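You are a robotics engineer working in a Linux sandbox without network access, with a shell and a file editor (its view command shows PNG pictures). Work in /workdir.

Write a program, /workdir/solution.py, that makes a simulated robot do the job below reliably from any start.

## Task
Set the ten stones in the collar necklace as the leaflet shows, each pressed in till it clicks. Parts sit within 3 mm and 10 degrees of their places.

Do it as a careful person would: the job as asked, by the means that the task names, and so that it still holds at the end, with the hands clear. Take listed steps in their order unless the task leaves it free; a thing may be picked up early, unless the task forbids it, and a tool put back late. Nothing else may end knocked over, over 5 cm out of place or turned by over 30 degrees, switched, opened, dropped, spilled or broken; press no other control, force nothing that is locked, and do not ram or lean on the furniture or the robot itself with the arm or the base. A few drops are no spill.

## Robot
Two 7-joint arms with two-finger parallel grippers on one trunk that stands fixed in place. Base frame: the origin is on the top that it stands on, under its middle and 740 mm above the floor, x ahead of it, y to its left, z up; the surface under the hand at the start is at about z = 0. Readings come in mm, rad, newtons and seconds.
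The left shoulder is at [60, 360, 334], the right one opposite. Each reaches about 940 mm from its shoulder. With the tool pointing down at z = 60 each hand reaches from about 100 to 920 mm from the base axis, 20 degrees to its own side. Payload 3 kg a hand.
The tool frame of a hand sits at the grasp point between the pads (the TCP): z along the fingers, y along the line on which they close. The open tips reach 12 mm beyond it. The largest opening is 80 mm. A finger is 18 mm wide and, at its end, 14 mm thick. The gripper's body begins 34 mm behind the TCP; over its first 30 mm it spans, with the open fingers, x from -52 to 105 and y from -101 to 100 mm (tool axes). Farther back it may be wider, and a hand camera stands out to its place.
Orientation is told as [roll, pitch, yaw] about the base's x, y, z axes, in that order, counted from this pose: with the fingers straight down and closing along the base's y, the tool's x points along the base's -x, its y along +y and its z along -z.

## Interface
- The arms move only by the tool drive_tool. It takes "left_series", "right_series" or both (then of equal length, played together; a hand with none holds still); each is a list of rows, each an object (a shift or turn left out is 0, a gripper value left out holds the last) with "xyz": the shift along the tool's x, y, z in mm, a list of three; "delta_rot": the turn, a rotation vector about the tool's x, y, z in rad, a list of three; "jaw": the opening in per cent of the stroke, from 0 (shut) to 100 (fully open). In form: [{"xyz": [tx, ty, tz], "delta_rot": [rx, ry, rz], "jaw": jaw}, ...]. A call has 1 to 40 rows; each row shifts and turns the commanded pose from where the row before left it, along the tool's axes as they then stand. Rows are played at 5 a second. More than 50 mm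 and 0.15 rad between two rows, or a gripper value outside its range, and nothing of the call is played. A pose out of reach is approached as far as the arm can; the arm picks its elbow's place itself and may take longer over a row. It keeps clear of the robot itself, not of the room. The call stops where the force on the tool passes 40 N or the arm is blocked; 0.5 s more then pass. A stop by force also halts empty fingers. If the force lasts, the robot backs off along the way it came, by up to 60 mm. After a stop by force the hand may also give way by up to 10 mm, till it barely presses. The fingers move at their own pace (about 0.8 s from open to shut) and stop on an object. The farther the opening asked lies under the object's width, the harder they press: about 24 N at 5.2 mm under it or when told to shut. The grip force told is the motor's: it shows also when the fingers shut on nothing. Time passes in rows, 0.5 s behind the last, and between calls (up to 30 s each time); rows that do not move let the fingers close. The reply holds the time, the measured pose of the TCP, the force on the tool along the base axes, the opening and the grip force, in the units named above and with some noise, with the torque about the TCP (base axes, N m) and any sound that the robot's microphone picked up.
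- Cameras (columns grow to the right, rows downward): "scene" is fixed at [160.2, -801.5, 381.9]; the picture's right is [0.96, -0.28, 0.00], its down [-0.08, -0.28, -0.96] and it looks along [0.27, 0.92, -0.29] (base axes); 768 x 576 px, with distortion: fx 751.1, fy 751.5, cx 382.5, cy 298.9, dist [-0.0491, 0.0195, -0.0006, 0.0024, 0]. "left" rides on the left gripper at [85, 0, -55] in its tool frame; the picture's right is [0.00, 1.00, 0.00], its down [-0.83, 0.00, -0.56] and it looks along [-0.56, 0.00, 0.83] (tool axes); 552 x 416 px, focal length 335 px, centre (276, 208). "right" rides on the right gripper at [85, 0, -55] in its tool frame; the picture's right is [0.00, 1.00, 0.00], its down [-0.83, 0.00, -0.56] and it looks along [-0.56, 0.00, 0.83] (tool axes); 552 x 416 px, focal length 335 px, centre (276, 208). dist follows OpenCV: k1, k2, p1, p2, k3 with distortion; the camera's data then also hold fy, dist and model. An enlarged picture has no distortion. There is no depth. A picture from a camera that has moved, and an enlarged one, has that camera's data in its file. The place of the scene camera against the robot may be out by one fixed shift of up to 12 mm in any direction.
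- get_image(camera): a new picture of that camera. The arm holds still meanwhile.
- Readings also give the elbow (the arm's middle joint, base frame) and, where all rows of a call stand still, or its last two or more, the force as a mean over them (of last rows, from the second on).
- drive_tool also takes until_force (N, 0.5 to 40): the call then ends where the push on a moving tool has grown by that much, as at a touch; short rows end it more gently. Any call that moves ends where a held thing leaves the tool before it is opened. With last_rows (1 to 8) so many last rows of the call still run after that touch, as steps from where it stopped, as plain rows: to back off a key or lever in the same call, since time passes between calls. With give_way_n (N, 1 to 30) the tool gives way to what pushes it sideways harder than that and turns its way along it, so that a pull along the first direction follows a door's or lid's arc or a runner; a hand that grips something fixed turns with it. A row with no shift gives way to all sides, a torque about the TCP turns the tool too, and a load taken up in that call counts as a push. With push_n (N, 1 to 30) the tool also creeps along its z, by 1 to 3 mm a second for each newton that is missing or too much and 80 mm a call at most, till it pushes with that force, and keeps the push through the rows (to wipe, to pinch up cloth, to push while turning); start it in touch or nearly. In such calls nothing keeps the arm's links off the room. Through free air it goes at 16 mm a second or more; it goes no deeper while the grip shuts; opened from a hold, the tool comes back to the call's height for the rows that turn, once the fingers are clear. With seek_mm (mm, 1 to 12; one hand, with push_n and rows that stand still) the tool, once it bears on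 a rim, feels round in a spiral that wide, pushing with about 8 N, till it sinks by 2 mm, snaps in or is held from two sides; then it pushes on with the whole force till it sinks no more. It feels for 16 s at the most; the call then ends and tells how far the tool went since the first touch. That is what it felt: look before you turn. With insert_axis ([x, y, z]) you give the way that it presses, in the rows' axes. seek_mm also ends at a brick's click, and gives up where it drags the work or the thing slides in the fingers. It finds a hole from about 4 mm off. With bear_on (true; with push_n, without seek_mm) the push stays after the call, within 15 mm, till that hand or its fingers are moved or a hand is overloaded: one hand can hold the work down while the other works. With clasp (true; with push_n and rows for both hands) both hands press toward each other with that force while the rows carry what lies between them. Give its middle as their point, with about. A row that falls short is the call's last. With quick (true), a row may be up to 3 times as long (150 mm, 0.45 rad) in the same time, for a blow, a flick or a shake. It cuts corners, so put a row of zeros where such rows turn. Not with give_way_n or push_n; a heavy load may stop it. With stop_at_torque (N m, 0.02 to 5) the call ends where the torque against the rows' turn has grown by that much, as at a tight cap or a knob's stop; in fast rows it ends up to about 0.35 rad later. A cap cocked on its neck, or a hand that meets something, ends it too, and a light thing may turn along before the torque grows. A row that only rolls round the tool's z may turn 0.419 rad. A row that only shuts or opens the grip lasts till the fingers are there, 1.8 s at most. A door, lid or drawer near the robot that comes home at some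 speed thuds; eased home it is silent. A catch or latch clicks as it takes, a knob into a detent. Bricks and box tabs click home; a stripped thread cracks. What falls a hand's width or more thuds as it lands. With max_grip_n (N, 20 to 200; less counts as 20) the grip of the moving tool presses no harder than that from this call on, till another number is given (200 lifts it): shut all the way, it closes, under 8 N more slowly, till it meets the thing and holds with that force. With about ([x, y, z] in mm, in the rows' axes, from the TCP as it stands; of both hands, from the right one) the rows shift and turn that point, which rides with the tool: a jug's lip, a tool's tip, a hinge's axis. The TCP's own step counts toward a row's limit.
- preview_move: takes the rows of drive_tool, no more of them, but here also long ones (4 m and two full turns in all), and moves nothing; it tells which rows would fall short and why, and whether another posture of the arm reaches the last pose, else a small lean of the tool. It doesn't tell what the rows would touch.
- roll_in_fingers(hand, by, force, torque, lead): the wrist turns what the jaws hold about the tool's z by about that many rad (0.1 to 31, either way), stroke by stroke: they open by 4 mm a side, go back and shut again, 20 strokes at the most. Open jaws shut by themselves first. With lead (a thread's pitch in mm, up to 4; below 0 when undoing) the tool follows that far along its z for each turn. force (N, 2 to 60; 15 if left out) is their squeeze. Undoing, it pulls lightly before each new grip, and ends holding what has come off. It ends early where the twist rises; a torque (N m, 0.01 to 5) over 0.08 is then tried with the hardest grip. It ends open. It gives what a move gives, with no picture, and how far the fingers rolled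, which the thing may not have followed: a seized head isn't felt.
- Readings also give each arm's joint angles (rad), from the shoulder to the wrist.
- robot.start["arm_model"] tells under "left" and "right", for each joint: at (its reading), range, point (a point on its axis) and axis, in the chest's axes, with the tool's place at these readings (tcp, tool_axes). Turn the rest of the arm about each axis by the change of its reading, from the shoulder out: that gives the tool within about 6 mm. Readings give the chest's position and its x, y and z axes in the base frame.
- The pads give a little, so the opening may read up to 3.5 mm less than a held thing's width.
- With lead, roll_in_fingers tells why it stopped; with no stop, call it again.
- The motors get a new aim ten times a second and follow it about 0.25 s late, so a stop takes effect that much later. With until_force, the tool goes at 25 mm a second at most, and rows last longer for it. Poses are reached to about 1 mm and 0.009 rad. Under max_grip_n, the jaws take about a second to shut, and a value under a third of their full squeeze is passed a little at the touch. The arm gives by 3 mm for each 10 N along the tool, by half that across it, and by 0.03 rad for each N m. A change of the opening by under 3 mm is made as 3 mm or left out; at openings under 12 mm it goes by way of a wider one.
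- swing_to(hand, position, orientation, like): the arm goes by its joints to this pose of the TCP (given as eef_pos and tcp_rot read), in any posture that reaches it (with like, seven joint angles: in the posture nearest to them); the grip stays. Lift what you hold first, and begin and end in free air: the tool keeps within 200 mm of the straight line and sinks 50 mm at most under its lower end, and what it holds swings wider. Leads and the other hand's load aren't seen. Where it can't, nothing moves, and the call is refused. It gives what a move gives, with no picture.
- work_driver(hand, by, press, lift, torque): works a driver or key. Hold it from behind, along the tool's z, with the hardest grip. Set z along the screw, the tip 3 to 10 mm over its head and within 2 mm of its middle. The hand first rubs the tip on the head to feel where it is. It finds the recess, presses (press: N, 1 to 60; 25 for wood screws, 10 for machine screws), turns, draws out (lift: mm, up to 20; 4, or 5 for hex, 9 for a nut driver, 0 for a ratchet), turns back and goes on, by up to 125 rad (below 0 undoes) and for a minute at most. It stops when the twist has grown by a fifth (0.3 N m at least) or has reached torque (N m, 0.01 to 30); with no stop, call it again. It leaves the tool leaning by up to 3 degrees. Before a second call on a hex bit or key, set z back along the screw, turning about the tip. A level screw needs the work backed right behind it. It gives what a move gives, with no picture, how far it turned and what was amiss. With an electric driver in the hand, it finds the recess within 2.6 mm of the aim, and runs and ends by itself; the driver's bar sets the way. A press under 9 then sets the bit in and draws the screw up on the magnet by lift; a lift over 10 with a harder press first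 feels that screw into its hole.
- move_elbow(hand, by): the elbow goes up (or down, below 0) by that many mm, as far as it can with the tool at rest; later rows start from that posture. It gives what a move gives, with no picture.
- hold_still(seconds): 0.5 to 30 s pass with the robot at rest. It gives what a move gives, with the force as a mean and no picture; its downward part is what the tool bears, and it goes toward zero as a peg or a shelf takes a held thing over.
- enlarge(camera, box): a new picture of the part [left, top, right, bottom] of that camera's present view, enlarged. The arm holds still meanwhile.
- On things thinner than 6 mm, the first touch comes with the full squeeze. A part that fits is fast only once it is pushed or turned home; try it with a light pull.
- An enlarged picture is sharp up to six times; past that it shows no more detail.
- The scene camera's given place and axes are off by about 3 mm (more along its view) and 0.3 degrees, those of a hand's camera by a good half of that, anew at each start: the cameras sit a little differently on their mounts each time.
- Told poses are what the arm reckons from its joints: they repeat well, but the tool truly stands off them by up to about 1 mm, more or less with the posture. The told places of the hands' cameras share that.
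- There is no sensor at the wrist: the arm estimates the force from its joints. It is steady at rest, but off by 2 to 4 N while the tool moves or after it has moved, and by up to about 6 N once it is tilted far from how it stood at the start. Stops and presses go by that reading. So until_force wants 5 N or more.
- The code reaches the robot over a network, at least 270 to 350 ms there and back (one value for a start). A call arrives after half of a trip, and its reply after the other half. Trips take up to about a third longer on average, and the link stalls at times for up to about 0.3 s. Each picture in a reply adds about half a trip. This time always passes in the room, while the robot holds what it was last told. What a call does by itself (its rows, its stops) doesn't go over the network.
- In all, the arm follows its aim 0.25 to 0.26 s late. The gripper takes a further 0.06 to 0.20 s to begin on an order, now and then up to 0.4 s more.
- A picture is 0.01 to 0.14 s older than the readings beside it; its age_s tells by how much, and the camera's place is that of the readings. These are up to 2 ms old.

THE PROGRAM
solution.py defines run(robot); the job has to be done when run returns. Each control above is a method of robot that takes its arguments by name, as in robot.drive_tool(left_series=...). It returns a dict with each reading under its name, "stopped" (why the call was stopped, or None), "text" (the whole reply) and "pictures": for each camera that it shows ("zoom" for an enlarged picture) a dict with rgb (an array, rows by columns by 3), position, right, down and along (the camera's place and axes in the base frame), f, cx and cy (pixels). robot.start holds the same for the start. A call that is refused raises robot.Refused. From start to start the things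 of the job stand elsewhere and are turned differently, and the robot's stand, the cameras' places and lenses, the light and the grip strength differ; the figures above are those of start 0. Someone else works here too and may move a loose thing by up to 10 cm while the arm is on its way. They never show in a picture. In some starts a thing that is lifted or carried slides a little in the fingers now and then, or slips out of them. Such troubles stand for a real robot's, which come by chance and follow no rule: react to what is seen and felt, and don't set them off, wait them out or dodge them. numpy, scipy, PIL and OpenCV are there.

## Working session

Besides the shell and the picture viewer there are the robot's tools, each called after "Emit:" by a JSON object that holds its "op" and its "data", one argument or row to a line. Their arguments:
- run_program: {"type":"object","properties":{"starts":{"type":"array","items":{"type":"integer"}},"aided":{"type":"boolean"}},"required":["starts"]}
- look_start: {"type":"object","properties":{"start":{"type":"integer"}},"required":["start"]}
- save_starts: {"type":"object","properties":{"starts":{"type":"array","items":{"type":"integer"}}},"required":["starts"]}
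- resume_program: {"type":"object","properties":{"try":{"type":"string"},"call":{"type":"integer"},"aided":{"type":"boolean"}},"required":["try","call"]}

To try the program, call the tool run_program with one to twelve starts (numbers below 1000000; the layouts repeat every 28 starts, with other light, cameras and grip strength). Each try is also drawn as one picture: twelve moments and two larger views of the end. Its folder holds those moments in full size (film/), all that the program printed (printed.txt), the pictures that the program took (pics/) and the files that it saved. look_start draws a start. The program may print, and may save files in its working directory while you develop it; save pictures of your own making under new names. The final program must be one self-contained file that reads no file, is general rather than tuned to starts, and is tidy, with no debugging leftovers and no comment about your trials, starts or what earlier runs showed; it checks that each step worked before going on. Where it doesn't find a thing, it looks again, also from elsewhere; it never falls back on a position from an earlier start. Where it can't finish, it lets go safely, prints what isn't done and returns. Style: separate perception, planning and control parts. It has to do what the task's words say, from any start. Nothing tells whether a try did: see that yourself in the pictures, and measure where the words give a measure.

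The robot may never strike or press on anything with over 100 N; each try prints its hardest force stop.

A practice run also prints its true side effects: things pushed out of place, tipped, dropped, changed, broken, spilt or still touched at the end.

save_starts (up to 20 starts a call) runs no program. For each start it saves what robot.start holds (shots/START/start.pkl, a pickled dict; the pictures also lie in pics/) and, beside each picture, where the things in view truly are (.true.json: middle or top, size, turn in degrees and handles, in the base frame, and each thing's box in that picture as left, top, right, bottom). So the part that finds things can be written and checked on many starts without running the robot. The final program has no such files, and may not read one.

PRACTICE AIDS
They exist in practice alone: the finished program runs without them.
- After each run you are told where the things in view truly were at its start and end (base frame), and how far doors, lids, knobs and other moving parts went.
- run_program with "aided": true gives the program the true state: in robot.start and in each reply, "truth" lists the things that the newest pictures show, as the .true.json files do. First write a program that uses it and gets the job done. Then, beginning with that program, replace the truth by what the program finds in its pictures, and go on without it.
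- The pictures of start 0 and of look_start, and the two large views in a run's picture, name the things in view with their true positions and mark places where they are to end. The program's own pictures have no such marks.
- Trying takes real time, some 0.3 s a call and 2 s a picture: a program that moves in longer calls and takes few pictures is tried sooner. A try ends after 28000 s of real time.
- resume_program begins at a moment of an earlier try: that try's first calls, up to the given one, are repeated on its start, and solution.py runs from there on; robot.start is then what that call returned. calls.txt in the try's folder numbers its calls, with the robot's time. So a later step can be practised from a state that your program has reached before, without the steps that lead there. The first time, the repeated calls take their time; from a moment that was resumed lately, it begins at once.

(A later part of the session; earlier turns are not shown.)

```bash
cd /workdir && ls && wc -l src/*.py dev/rec.py && cat dev/build.sh && cat src/a_shapes.py
```

```text
dev
pics
runs
shots
solution.py
src
start0
  232 src/a_shapes.py
  288 src/b_vision.py
  232 src/c_stones.py
  419 src/d_plan.py
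  170 src/e_arm.py
  484 src/f_task.py
   43 dev/rec.py
 1868 total
cd /workdir; cat src/[a-f]_*.py $1 dev/rec.py > solution.py; python3 -c "import solution"
"""Set the ten stones of the collar necklace as its leaflet shows.

The hand cameras find the collar, the leaflet's stand and the stones. Each stone is picked up,
measured in the fingers, lowered into its bezel and pressed till it clicks.

Lengths are in mm, angles in rad, forces in N. A "frame" is a 4x4 matrix. A "station" is a pose of
a hand written as [x, y, z, lean about x, lean about y, yaw], with a yaw that does not wrap.
"""
from dataclasses import dataclass, replace
from functools import lru_cache
from itertools import islice, product

import cv2
import numpy as np
from scipy.optimize import least_squares
from scipy.spatial import ConvexHull
from scipy.spatial.transform import Rotation


class Trouble(Exception):
    """A step did not work."""


# ======================================================================================
# Geometry
# ======================================================================================

FINGERS_DOWN = np.diag([-1.0, 1.0, -1.0])


def frame(position=(0, 0, 0), turn=(0, 0, 0)):
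    """A frame from a position and a rotation vector or matrix."""
    result = np.eye(4)
    result[:3, :3] = turn if np.ndim(turn) == 2 else Rotation.from_rotvec(turn).as_matrix()
    result[:3, 3] = position
    return result


def flat_frame(x, y, z, yaw):
    return frame((x, y, z), (0, 0, yaw))


def inverse(pose):
    return frame(-pose[:3, :3].T @ pose[:3, 3], pose[:3, :3].T)


def transform(pose, points):
    return np.asarray(points, float) @ pose[:3, :3].T + pose[:3, 3]


def nudged(pose, change):
    """The frame shifted and turned about its own origin, along the axes that it is given in."""
    return frame(pose[:3, 3] + change[:3], Rotation.from_rotvec(change[3:]).as_matrix() @ pose[:3, :3])


def turn_between(first, second):
    return Rotation.from_matrix(first[:3, :3].T @ second[:3, :3]).as_rotvec()


def yaw_of(pose):
    return np.arctan2(pose[1, 0], pose[0, 0])


def tilt_of(pose):
    return np.arccos(np.clip(pose[2, 2], -1, 1))


def wrapped(angle, period=2 * np.pi):
    return (angle + period / 2) % period - period / 2


def distance(first, second):
    """How far apart two places are, seen from above."""
    return np.hypot(first[0] - second[0], first[1] - second[1])


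def heading(angle):
    return np.stack([np.cos(angle), np.sin(angle)], -1)


def unit(vectors):
    return vectors / np.maximum(np.linalg.norm(vectors, axis=-1, keepdims=True), 1e-9)


def at_height(points, z):
    return np.column_stack([points, np.full(len(points), float(z))])


def grown(polygon, margin):
    """A convex, anticlockwise polygon with each side moved outward."""
    sides = unit(np.roll(polygon, -1, 0) - polygon)
    after = np.column_stack([sides[:, 1], -sides[:, 0]])
    before = np.roll(after, 1, 0)
    return polygon + margin * (after + before) / (1 + (after * before).sum(1))[:, None]


def rectangle(x0, x1, y0, y1):
    return np.array([[x0, y0], [x1, y0], [x1, y1], [x0, y1]], float)


def station_frame(station):
    turn = Rotation.from_rotvec([station[3], station[4], 0]) * Rotation.from_rotvec([0, 0, station[5]])
    return frame(station[:3], turn.as_matrix() @ FINGERS_DOWN)


def frame_station(pose, near_yaw):
    """The station of a hand's frame, with the yaw that is nearest to the given one."""
    upright = pose[:3, :3] @ FINGERS_DOWN
    lean = unit(np.cross([0, 0, 1], upright[:, 2])) * tilt_of(upright)
    yaw = yaw_of(Rotation.from_rotvec(-lean).as_matrix() @ upright)
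    return np.r_[pose[:3, 3], lean[:2], near_yaw + wrapped(yaw - near_yaw)]


def pitched(position, yaw, pitch):
    """The station of a hand that leans about its closing line; above 0 its camera's side goes up."""
    return np.r_[position, pitch * heading(yaw + np.pi / 2), yaw]


def raised(station, by):
    return station + [0, 0, by, 0, 0, 0]


def at_level(station, z):
    return raised(station, z - station[2])


# ======================================================================================
# The parts, and where the leaflet puts them
# ======================================================================================

STONE_FOOT, STONE_SEAM, STONE_GIRDLE, STONE_SHOULDER, STONE_TOP = 1.0, 6.4, 11.67, 14.15, 16.0


class Cut:
    """A stone's shape: a gold foot under a coloured gem. Its origin is under the foot."""

    def __init__(self, outline, symmetry, centre=0.0, table=(0.53, 15.4)):
        self.outline = np.array(outline, float)
        self.symmetry = symmetry
        self.middle = np.array([centre, 0, STONE_TOP / 2])
        gem, centre = grown(self.outline, -0.2), self.middle[:2]
        self.foot = at_height(self.outline, STONE_FOOT)
        self.seam, self.girdle = at_height(gem, STONE_SEAM), at_height(gem, STONE_GIRDLE)
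        shoulder = at_height(centre + ((gem + np.roll(gem, 1, 0)) / 2 - centre) * 0.835, STONE_SHOULDER)
        self.table = at_height(centre + (gem - centre) * table[0], table[1])
        self.gem = ConvexHull(np.vstack([self.seam, self.girdle, shoulder, self.table]))
        self.body = ConvexHull(np.vstack([self.foot, self.girdle, shoulder, self.table]))


_DOZEN = heading(np.arange(12) * np.pi / 6)
ROUND = Cut(8.5 * _DOZEN, 12)
OVAL = Cut(_DOZEN * [14, 10.5], 2)
SQUARE = Cut([[9, -6], [9, 6], [6, 9], [-6, 9], [-9, 6], [-9, -6], [-6, -9], [6, -9]], 4,
             table=(0.555, 15.8))
PEAR = Cut(np.vstack([[[18.5, -1.2], [18.5, 1.2]], 9.5 * _DOZEN[2:11]]), 1, centre=4.1)
CUTS = {"purple": PEAR, "red": OVAL, "green": SQUARE, "pink": ROUND, "yellow": ROUND, "blue": ROUND}

# The collar's frame lies on the bench under the middle of the neck; x points to the neck's opening.
PAD_TOP, BEZEL_FLOOR, PLATE_TOP, BEZEL_RIM = 20.0, 23.0, 22.6, 27.0
PAD = rectangle(-159, 89, -118, 118)
PAD_BRACKETS = [rectangle(48, 80, 118, 146), rectangle(48, 80, -146, -118)]
CLAMPS = [rectangle(27, 41, 54, 94), rectangle(27, 41, -94, -54)]
BAND_ENDS = rectangle(56, 78, -42, 42)
NECK_RADIUS, PLATE_RADIUS = 66.0, 101.0
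BEZEL_WALL, BEZEL_MOUTH, BEZEL_OUTSIDE, CHAMFER_DEPTH = 0.6, 1.55, 2.9, 1.35
LEAFLET_WIDTH, LEAFLET_HEIGHT, LEAFLET_SLOPE = 420.0, 265.0, np.radians(63)


@dataclass(frozen=True)
class Bezel:
    colour: str
    x: float
    y: float

    @property
    def cut(self):
        return CUTS[self.colour]

    @property
    def seat(self):
        """The frame of a stone that is set here, in the collar's frame."""
        return frame((self.x, self.y, BEZEL_FLOOR))

    def seats(self, collar):
        """All the frames, in the base frame, in which its stone fits."""
        count = self.cut.symmetry
        return [collar @ self.seat @ flat_frame(0, 0, 0, 2 * np.pi * k / count) for k in range(count)]

    def outline(self, margin):
        return grown(self.cut.outline, margin) + [self.x, self.y]

    def __str__(self):
        side = "left" if self.y > 0 else "right" if self.y < 0 else "middle"
        return f"{side} {self.colour} stone"


# In the order of the leaflet's steps; pairs by their distance from the neck's middle and their angle.
BEZELS = [Bezel("purple", -138.0, 0.0), Bezel("red", -88.0, 0.0)] + [
    Bezel(colour, -radius * np.cos(np.radians(degrees)), side * radius * np.sin(np.radians(degrees)))
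    for colour, radius, degrees in [("pink", 123, 17), ("green", 88, 25), ("yellow", 88, 72), ("blue", 88, 49)]
    for side in (1, -1)]

# The hand, in its tool frame.
FINGER_TIP, FINGER_WIDTH, FINGER_THICKNESS, FULL_OPENING = 12.0, 18.0, 14.0, 80.0
CAMERA_IN_TOOL = frame((85, 0, -55), unit(np.array([[0, 1, 0], [-0.827, 0, -0.562], [-0.562, 0, 0.827]])).T)


@dataclass(eq=False)
class Stone:
    """A loose stone, as last seen. One that stands is upright on the bench or the bare pad."""
    colour: str
    pose: np.ndarray
    stands: bool = True

    @property
    def cut(self):
        return CUTS[self.colour]

    @property
    def middle(self):
        return transform(self.pose, self.cut.middle)

    @property
    def corners(self):
        return transform(self.pose, np.vstack([at_height(self.cut.outline, 0), self.cut.gem.points]))

    @property
    def bearing(self):
        """The way that it leans, seen from above; its yaw if it hardly does."""
        x, y, z = self.pose[:3, 2]
        return yaw_of(self.pose) if abs(z) > 0.97 else np.arctan2(y, x)
```

```bash
cd /workdir && cat src/d_plan.py
```

```text
# ======================================================================================
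# Planning: reach and clearance
# ======================================================================================

SIDES = {"left": 1, "right": -1}
SHOULDERS = {"left": (60.0, 360.0), "right": (60.0, -360.0)}
WRIST_RANGE = (-3.55, 1.98)
TRAVEL_LEVEL, SWING_LEVEL, HIGH_LEVEL = 72.0, 130.0, 330.0


def wrist_angle(hand, station):
    """About where the last joint stands at a station."""
    x, y = station[:2] - SHOULDERS[hand]
    return SIDES[hand] * (station[5] - np.arctan2(y, x))


def wound(hand, pose):
    """The station of a frame with the winding that suits the wrist, or None if none does."""
    station = frame_station(pose, 0.0)
    angle = wrist_angle(hand, station)
    middle = np.mean(WRIST_RANGE)
    station[5] += SIDES[hand] * (middle + wrapped(angle - middle) - angle)
    return station if WRIST_RANGE[0] < wrist_angle(hand, station) < WRIST_RANGE[1] else None


class Kinematics:
    """An arm's joints, from the robot's own model of them."""

    def __init__(self, start, hand):
        model = start["arm_model"][hand]
        self.hand = hand
        self.chest = frame(start["chest position"], np.transpose(start["chest axes"]))
        self.readings, self.ranges = np.array(model["at"]), np.array(model["range"])
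        self.points, self.axes = np.array(model["point"]), unit(np.array(model["axis"]))
        self.tool = frame(model["tcp"], Rotation.from_matrix(np.transpose(model["tool_axes"])).as_matrix())

    def forward(self, joints):
        """The tool's frame, and a point and the direction of each joint's axis."""
        turns = Rotation.from_rotvec(self.axes * (joints - self.readings)[:, None]).as_matrix()
        link, points, axes = self.chest, [], []
        for point, axis, turn in zip(self.points, self.axes, turns):
            points.append(transform(link, point))
            axes.append(link[:3, :3] @ axis)
            link = link @ frame(point - turn @ point, turn)
        return link @ self.tool, np.array(points), np.array(axes)

    def posture(self, station):
        """The joint angles for a station with the elbow upright, or None if it is out of reach."""
        goal, wrist = station_frame(station), wrist_angle(self.hand, station)
        joints = np.array([wrist - SIDES[self.hand] * station[5], 0, 0, 2.4, 0, 0.8, wrist])
        free = [0, 1, 3, 4, 5, 6]
        for _ in range(25):
            tool, points, axes = self.forward(joints)
            miss = np.r_[(goal - tool)[:3, 3] / 300, tool[:3, :3] @ turn_between(tool, goal)]
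            if np.linalg.norm(miss) < 1e-3:
                within = (joints > self.ranges[:, 0] + 0.05) & (joints < self.ranges[:, 1] - 0.05)
                return joints if within.all() else None
            slopes = np.hstack([np.cross(axes, tool[:3, 3] - points) / 300, axes])[free].T
            step = np.linalg.solve(slopes.T @ slopes + 1e-4 * np.eye(6), slopes.T @ miss)
            joints[free] += step * min(1, 0.5 / np.abs(step).max())
        return None


def box_points(x0, x1, y0, y1, z0, z1, spacing=15.0):
    axes = [np.linspace(low, high, int(abs(high - low) / spacing) + 2)
            for low, high in ((x0, x1), (y0, y1), (z0, z1))]
    return np.stack(np.meshgrid(*axes), -1).reshape(-1, 3)


HAND_BODY = np.vstack([box_points(-52, 35, -101, 101, -34, -110), box_points(-62, 62, -62, 62, -110, -260),
                       transform(CAMERA_IN_TOOL, box_points(-18, 18, -15, 15, -26, 2))])
FINGER_SPAN = box_points(-FINGER_WIDTH / 2, FINGER_WIDTH / 2, -35, 35, -34, FINGER_TIP)
# The robot keeps these balls on a hand (x, y, z, radius) off its column and its arms' feet (x, y, radius).
HAND_BALLS = np.array([[0, 0, -50, 52], [0, 0, -200, 52], [80, 0, -55, 29]]
                      + [[0, y, -50, 34] for y in (-72, -40, 40, 72)])
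POSTS = np.array([[0, 0, 32], [*SHOULDERS["left"], 102], [*SHOULDERS["right"], 102]])


@lru_cache(maxsize=200)
def finger_points(opening, closing_to):
    """Points all over the room that the fingertips take as they close."""
    half = box_points(-FINGER_WIDTH / 2, FINGER_WIDTH / 2, closing_to / 2, opening / 2 + FINGER_THICKNESS,
                      FINGER_TIP - 8, FINGER_TIP, spacing=4.0)
    return np.vstack([half, half * [1, -1, 1]])


def robot_gap(station):
    """How far a hand stays off the robot's own column and feet."""
    balls = transform(station_frame(station), HAND_BALLS[:, :3])
    return (np.linalg.norm(balls[:, None, :2] - POSTS[:, :2], axis=-1) - HAND_BALLS[:, 3:] - POSTS[:, 2]).min()


def prism_gap(points, polygon, top):
    """About how far points stay off an upright, convex prism."""
    sides = unit(np.roll(polygon, -1, 0) - polygon)
    offsets = points[:, None, :2] - polygon
    outside = (offsets[..., 0] * sides[:, 1] - offsets[..., 1] * sides[:, 0]).max(1)
    return np.maximum(outside, points[:, 2] - top).min()


def steps_between(start, end, longest_shift, largest_turn):
    count = int(np.ceil(max(np.linalg.norm((end - start)[:3]) / longest_shift,
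                            np.linalg.norm((end - start)[3:]) / largest_turn, 1)))
    return [start + (end - start) * (k + 1) / count for k in range(count)]


class Bench:
    """What is known of the bench, and how far a hand stays off it."""

    def __init__(self, collar, leaflet):
        self.collar, self.leaflet = collar, leaflet
        self.loose, self.filled = [], []

    @property
    def spots(self):
        """Level places on the pad inside the neck, its middle first."""
        return transform(self.collar, at_height([[-12, 0], [22, 0], [-12, 32], [-12, -32], [-42, 0]], PAD_TOP))

    @property
    def empty(self):
        return [bezel for bezel in BEZELS if bezel not in self.filled]

    def stones(self, colour):
        return [stone for stone in self.loose if stone.colour == colour]

    def lacks(self, colour):
        """Whether more stones of a colour are needed than have been found."""
        return sum(bezel.colour == colour for bezel in self.empty) > len(self.stones(colour))

    def stone_in(self, bezel):
        """The loose stone of a bezel's colour that has come to stand in it; or None."""
        seat = transform(self.collar, bezel.seat[:3, 3])
        return next((stone for stone in self.stones(bezel.colour) if tilt_of(stone.pose) < 0.15
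                     and distance(stone.pose[:3, 3], seat) < 2.5 and stone.pose[2, 3] < BEZEL_RIM - 0.7), None)

    def record(self, stone):
        """Note a stone, in place of what was thought to lie there."""
        self.loose = [other for other in self.loose if distance(other.middle, stone.middle) > 14] + [stone]

    def level_at(self, place):
        x, y, _ = transform(inverse(self.collar), np.r_[place[:2], 0])
        return PLATE_TOP if on_plate(x, y) else PAD_TOP if on_pad(x, y) else 0.0

    def is_news(self, colour, place):
        """Whether a sighting is on this job's part of the bench, and not a known stone or a picture."""
        behind, sideways, _ = transform(inverse(self.leaflet), place)
        if behind > 120 or abs(place[1]) > 500 or (behind > 0 and abs(sideways) < LEAFLET_WIDTH / 2 + behind):
            return False
        known = self.loose + [Stone(bezel.colour, self.collar @ bezel.seat) for bezel in self.filled]
        return all(distance(place, stone.middle) > (15 if stone.colour == colour else 10) for stone in known)

    def leaflet_gap(self, points, width=LEAFLET_WIDTH):
        behind, sideways, up = transform(inverse(self.leaflet), points).T
        off_face = up * np.cos(LEAFLET_SLOPE) - behind * np.sin(LEAFLET_SLOPE)
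        return np.max([off_face, up - LEAFLET_HEIGHT, np.abs(sideways) - width / 2 - 15], 0).min()

    def floor_gap(self, points):
        """How far points stay off the bench's top, the pad, the plate and the bezels' rims."""
        points = transform(inverse(self.collar), points)
        gaps = [points[:, 2].min(), prism_gap(points, PAD, PAD_TOP)]
        if gaps[1] < 25:
            gaps += [prism_gap(points, bezel.outline(BEZEL_OUTSIDE), BEZEL_RIM) for bezel in BEZELS]
            gaps.append((points[on_plate(*points[:, :2].T), 2] - PLATE_TOP).min(initial=np.inf))
        return min(gaps)

    def fixture_gap(self, points):
        """How far points stay off the pad's sides, its brackets and clamps, and the stones that are set."""
        points = transform(inverse(self.collar), points)
        prisms = [(PAD, PAD_TOP - 8), (BAND_ENDS, 30.0)] + [(bracket, 9.0) for bracket in PAD_BRACKETS]
        prisms += [(clamp, 36.0) for clamp in CLAMPS]
        prisms += [(bezel.outline(0), BEZEL_FLOOR + STONE_TOP) for bezel in self.filled]
        return min(prism_gap(points, *prism) for prism in prisms)

    def stone_gap(self, points, but=None):
        gaps = [np.inf]
        for stone in self.loose:
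            if stone is not but and np.linalg.norm(points - stone.middle, axis=1).min() < 40:
                corners = stone.corners
                gaps.append(prism_gap(points, corners[ConvexHull(corners[:, :2]).vertices, :2], corners[:, 2].max()))
        return min(gaps)

    def body_gap(self, station):
        """How far the hand, but for its fingertips, stays off everything."""
        pose = station_frame(station)
        body = transform(pose, HAND_BODY)
        low = body[body[:, 2] < 60]
        gaps = [robot_gap(station) + 2, self.leaflet_gap(body), self.leaflet_gap(transform(pose, FINGER_SPAN))]
        if len(low) and min(gaps) > 0:
            gaps += [self.fixture_gap(low), self.floor_gap(low), self.stone_gap(low)]
        return min(gaps)

    def back_row_gap(self, station):
        """How far the hand stays in front of the row that the leaflet and the stock stand in."""
        return self.leaflet_gap(transform(station_frame(station), HAND_BODY), width=np.inf)

    def finger_gap(self, station, opening, closing_to, but=None):
        """How far the fingertips stay off the things beside them; below 0 if they would touch down."""
        points = transform(station_frame(station), finger_points(opening, closing_to))
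        if self.floor_gap(points) < 0.4:
            return -1.0
        return min(self.fixture_gap(points), self.stone_gap(points, but), self.leaflet_gap(points))

    def clear_routes(self, start, end):
        """Ways that keep the hand's body off everything; last those that are tighter than their ends."""
        first, last, tight = self.body_gap(start), self.body_gap(end), []
        for path in routes(start, end, self.spots[0] - [60, 0, 0]):
            gap = min(self.body_gap(station) for before, after in zip(path, path[1:])
                      for station in steps_between(before, after, 25, 0.15))
            if gap > min(first - 0.5, last - 0.5, 8) and last > 2:
                yield path
            elif gap > min(first - 0.5, 2):
                tight.append(path)
        yield from tight


def routes(start, end, hub):
    """Ways from one station to another: up, across and down; straight, or turning over the hub."""
    for least in (TRAVEL_LEVEL, 170.0):
        leave, arrive = at_level(start, max(start[2], least)), at_level(end, max(end[2], least))
        yield [start, leave, arrive, end]
        yield [start, leave, np.r_[hub[:2], leave[2:]], np.r_[hub[:2], arrive[2:]], arrive, end]


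def viewing_station(target, yaw, reach):
    """The station with the fingers down at which the camera looks at a target from so far."""
    pose = station_frame([0, 0, 0, 0, 0, yaw])
    return np.r_[target - transform(pose @ CAMERA_IN_TOOL, [0, 0, reach]), 0, 0, yaw]


def awkwardness(hand, station):
    """A cost for a hand that is wound up, far over on the other side, or close to its own shoulder."""
    return (0.4 * abs(wrist_angle(hand, station) + 0.2) + max(-SIDES[hand] * station[1], 0) / 120
            + max(320 - distance(station, SHOULDERS[hand]), 0) / 25)


# ======================================================================================
# Planning: grips, settings and releases
# ======================================================================================

WALL_MIDDLE, GRIP_HEIGHT = 7.0, 18.8
GRIP_TURNS = np.radians(np.arange(0, 360, 7.5))
# How far a hand can pitch, either way, with its fingertips on a level top.
PITCH_RANGES = [(-0.55, 0.78), (-0.4, 0.65), (-0.2, 0.4), (0.0, 0.0)]


@dataclass(frozen=True)
class Style:
    """A way to take a stone: the hand's pitch, and where the stone's middle is along the tool's x and y.

    A high grip leaves the foot free for setting; a low one only fetches the stone to the neck.
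    """
    pitch: float = 0.0
    along: float = 0.0
    side: float = 0.0
    high: bool = False


SETTING_STYLE = Style(high=True)
FETCHING_STYLES = [Style(pitch, along, side) for pitch in (0.0, -0.2, -0.4, -0.55, 0.25, 0.5, 0.75)
                   for along in (0, -4, 4) for side in (0, -12, 12, -20, 20, -27, 27)]


@dataclass
class Grip:
    """A hand's way to take one stone, with its yaw counted from the stone's bearing."""
    hand: str
    turn: float
    style: Style
    station: np.ndarray
    opening: float
    width: float
    cost: float


def contacts(stone, turn):
    """For a hand with that yaw from the stone's bearing: the point between the fingers' contacts, the
    stone's width there and how far the contacts are from facing each other. None if they miss its walls."""
    closing = np.r_[heading(stone.bearing + turn + np.pi / 2), 0] @ stone.pose[:3, :3]
    if abs(closing[2]) > 0.27:
        return None
    sideways = unit(closing[:2])
    lengthways = np.array([sideways[1], -sideways[0]])
    along, across = stone.cut.outline @ lengthways, stone.cut.outline @ sideways
    first, second = along[across > across.max() - 0.3], along[across < across.min() + 0.3]
    skew = max(first.min() - second.max(), second.min() - first.max(), 0) + 20 * abs(closing[2])
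    middle = (lengthways * (first.mean() + second.mean()) + sideways * (across.max() + across.min())) / 2
    return transform(stone.pose, np.r_[middle, WALL_MIDDLE]), np.ptp(across), skew


def lean_along(axis, yaw):
    """The pitch of a hand with that yaw whose fingers lie along an axis."""
    return np.arctan2(axis[:2] @ heading(yaw), axis[2])


def best_pitch(lean, pitch_range):
    """The pitch that brings a stone with that lean in the fingers most upright, and the tilt that is left."""
    return min(((pitch, abs(wrapped(lean + pitch))) for pitch in (np.clip(-lean, *pitch_range), *pitch_range)),
               key=lambda option: option[1])


def style_cost(style, lean):
    """A cost for taking a stone that leans so, along the hand, in that style."""
    _, tilt_left = best_pitch(wrapped(lean - style.pitch), PITCH_RANGES[0])
    return 8 * tilt_left + 4 * abs(style.pitch - 0.3 * np.sin(lean)) + 0.2 * abs(style.along) + 0.12 * abs(style.side)


def make_grip(bench, stone, hand, turn, style):
    """That grip on a stone, or None if there is no room for it."""
    touch = contacts(stone, turn)
    if touch is None:
        return None
    centre, width, skew = touch
    pose = station_frame(pitched(np.zeros(3), stone.bearing + turn, style.pitch))
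    pose[:3, 3] = centre - transform(pose, [style.along, style.side, GRIP_HEIGHT - WALL_MIDDLE if style.high else 6])
    station = wound(hand, pose)
    if station is None or robot_gap(station) < 1:
        return None
    span, closing_to = round(width + 2 * abs(style.side)), 0 if style.side else round(width)
    if not style.high:
        tips = transform(pose, finger_points(span + 6, closing_to))
        lift = next((lift for lift in np.arange(0, 6.5, 0.5) if bench.floor_gap(tips + [0, 0, lift]) >= 1.5), None)
        if lift is None:
            return None
        station = raised(station, lift)
    extra = next((extra for extra in (14, 10, 6) if span + extra <= FULL_OPENING
                  and bench.finger_gap(station, span + extra, closing_to, stone) > 1 + extra / 5), None)
    body_room = 0 if extra is None else bench.body_gap(station)
    if body_room < 3:
        return None
    cost = 0.5 * skew + 0.15 * (width - 17) + 0.2 * (14 - extra) + awkwardness(hand, station)
    cost += 0.2 * max(15 - min(body_room, bench.back_row_gap(station)), 0) + 0.4 * max(6 - robot_gap(station), 0)
    return Grip(hand, turn, style, station, span + extra, width, cost)


def plan_settings(bench, hand, seats, in_tool, width):
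    """Stations that bring a held stone into one of its seats, with their costs, best first."""
    options = []
    for seat in seats:
        station = wound(hand, seat @ inverse(in_tool))
        if station is None:
            continue
        room = bench.finger_gap(station, round(width + 5), round(width))
        if room > 0.8 and bench.body_gap(station) > 5:
            options.append((0.5 * abs(station[5] + 0.4 * SIDES[hand]) + 0.4 * max(5 - room, 0), station))
    return sorted(options, key=lambda option: option[0])


def setting_grips(bench, stone, bezel):
    """High grips with which a standing stone can go straight into its bezel, best first."""
    grips, known_settings = [], {}
    for turn, hand in product(GRIP_TURNS, SIDES):
        grip = make_grip(bench, stone, hand, turn, SETTING_STYLE) if contacts(stone, turn)[2] < 5 else None
        if grip is None:
            continue
        key = hand, round(wrapped(turn + 0.01, 2 * np.pi / stone.cut.symmetry), 3)
        if key not in known_settings:
            in_tool = inverse(station_frame(grip.station)) @ stone.pose
            known_settings[key] = plan_settings(bench, hand, bezel.seats(bench.collar), in_tool, grip.width)
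        if known_settings[key]:
            grip.cost += known_settings[key][0][0]
            grips.append(grip)
    return sorted(grips, key=lambda grip: grip.cost)


def fetching_grips(bench, stone):
    """Low grips that bring a stone out of a tight place or a tilt, about the best first."""
    options = []
    for turn in GRIP_TURNS:
        touch, lean = contacts(stone, turn), lean_along(stone.pose[:3, 2], stone.bearing + turn)
        if touch is not None:
            options += [(style_cost(style, lean), 0.4 * touch[2], turn, style) for style in FETCHING_STYLES]
    batch = []
    for cost, _, turn, style in sorted(options, key=lambda option: option[0] + option[1]):
        for grip in filter(None, (make_grip(bench, stone, hand, turn, style) for hand in SIDES)):
            batch.append(replace(grip, cost=grip.cost + cost))
        if len(batch) >= 30:
            yield from sorted(batch, key=lambda grip: grip.cost)
            batch = []
    yield from sorted(batch, key=lambda grip: grip.cost)


def plan_grips(bench, stone, bezel):
    """Ways to take a stone for a bezel, best first."""
    if stone.stands:
        yield from setting_grips(bench, stone, bezel)
    yield from fetching_grips(bench, stone)


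def plan_releases(bench, hand, held, width, near_yaw):
    """Stations that put a held stone down inside the neck, as upright as can be; best first."""
    lean = lean_along(FINGERS_DOWN @ held.pose[:3, 2], 0.0)
    yaws = sorted(np.radians(np.arange(-180, 180, 22.5)), key=lambda yaw: abs(yaw - 0.5 * near_yaw))
    tips = finger_points(round(width + 7), round(width))
    for pitch, spot, yaw in product(dict.fromkeys(best_pitch(lean, limits)[0] for limits in PITCH_RANGES),
                                    bench.spots, yaws):
        pose = station_frame(pitched(np.zeros(3), yaw, pitch))
        lowest = min(transform(pose, held.corners)[:, 2].min(), transform(pose, tips)[:, 2].min() - 1.5)
        pose[:3, 3] = spot - np.r_[transform(pose, held.middle)[:2], lowest]
        station = wound(hand, pose)
        if (station is not None and bench.body_gap(station) > 2.5
                and bench.finger_gap(station, round(width + 7), 0) > 4):
            yield station


def pressing_station(collar, bezel, yaw):
    """The station at which the shut fingertips rest on a stone that is set."""
    top = transform(collar @ bezel.seat, [*bezel.cut.middle[:2], bezel.cut.table[0, 2]])
    return np.r_[top + [0, 0, FINGER_TIP], 0, 0, yaw]


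def pressing_ways(bench, bezel):
    """Hands and yaws to press on a stone with, best first: those that keep off the set stones."""
    def cost(way):
        station = pressing_station(bench.collar, bezel, way[1])
        return awkwardness(way[0], station) + 0.5 * max(3 - bench.finger_gap(station, 0, 0), 0)

    return sorted(product(SIDES, np.radians(np.arange(-90, 91, 15))), key=cost)
```

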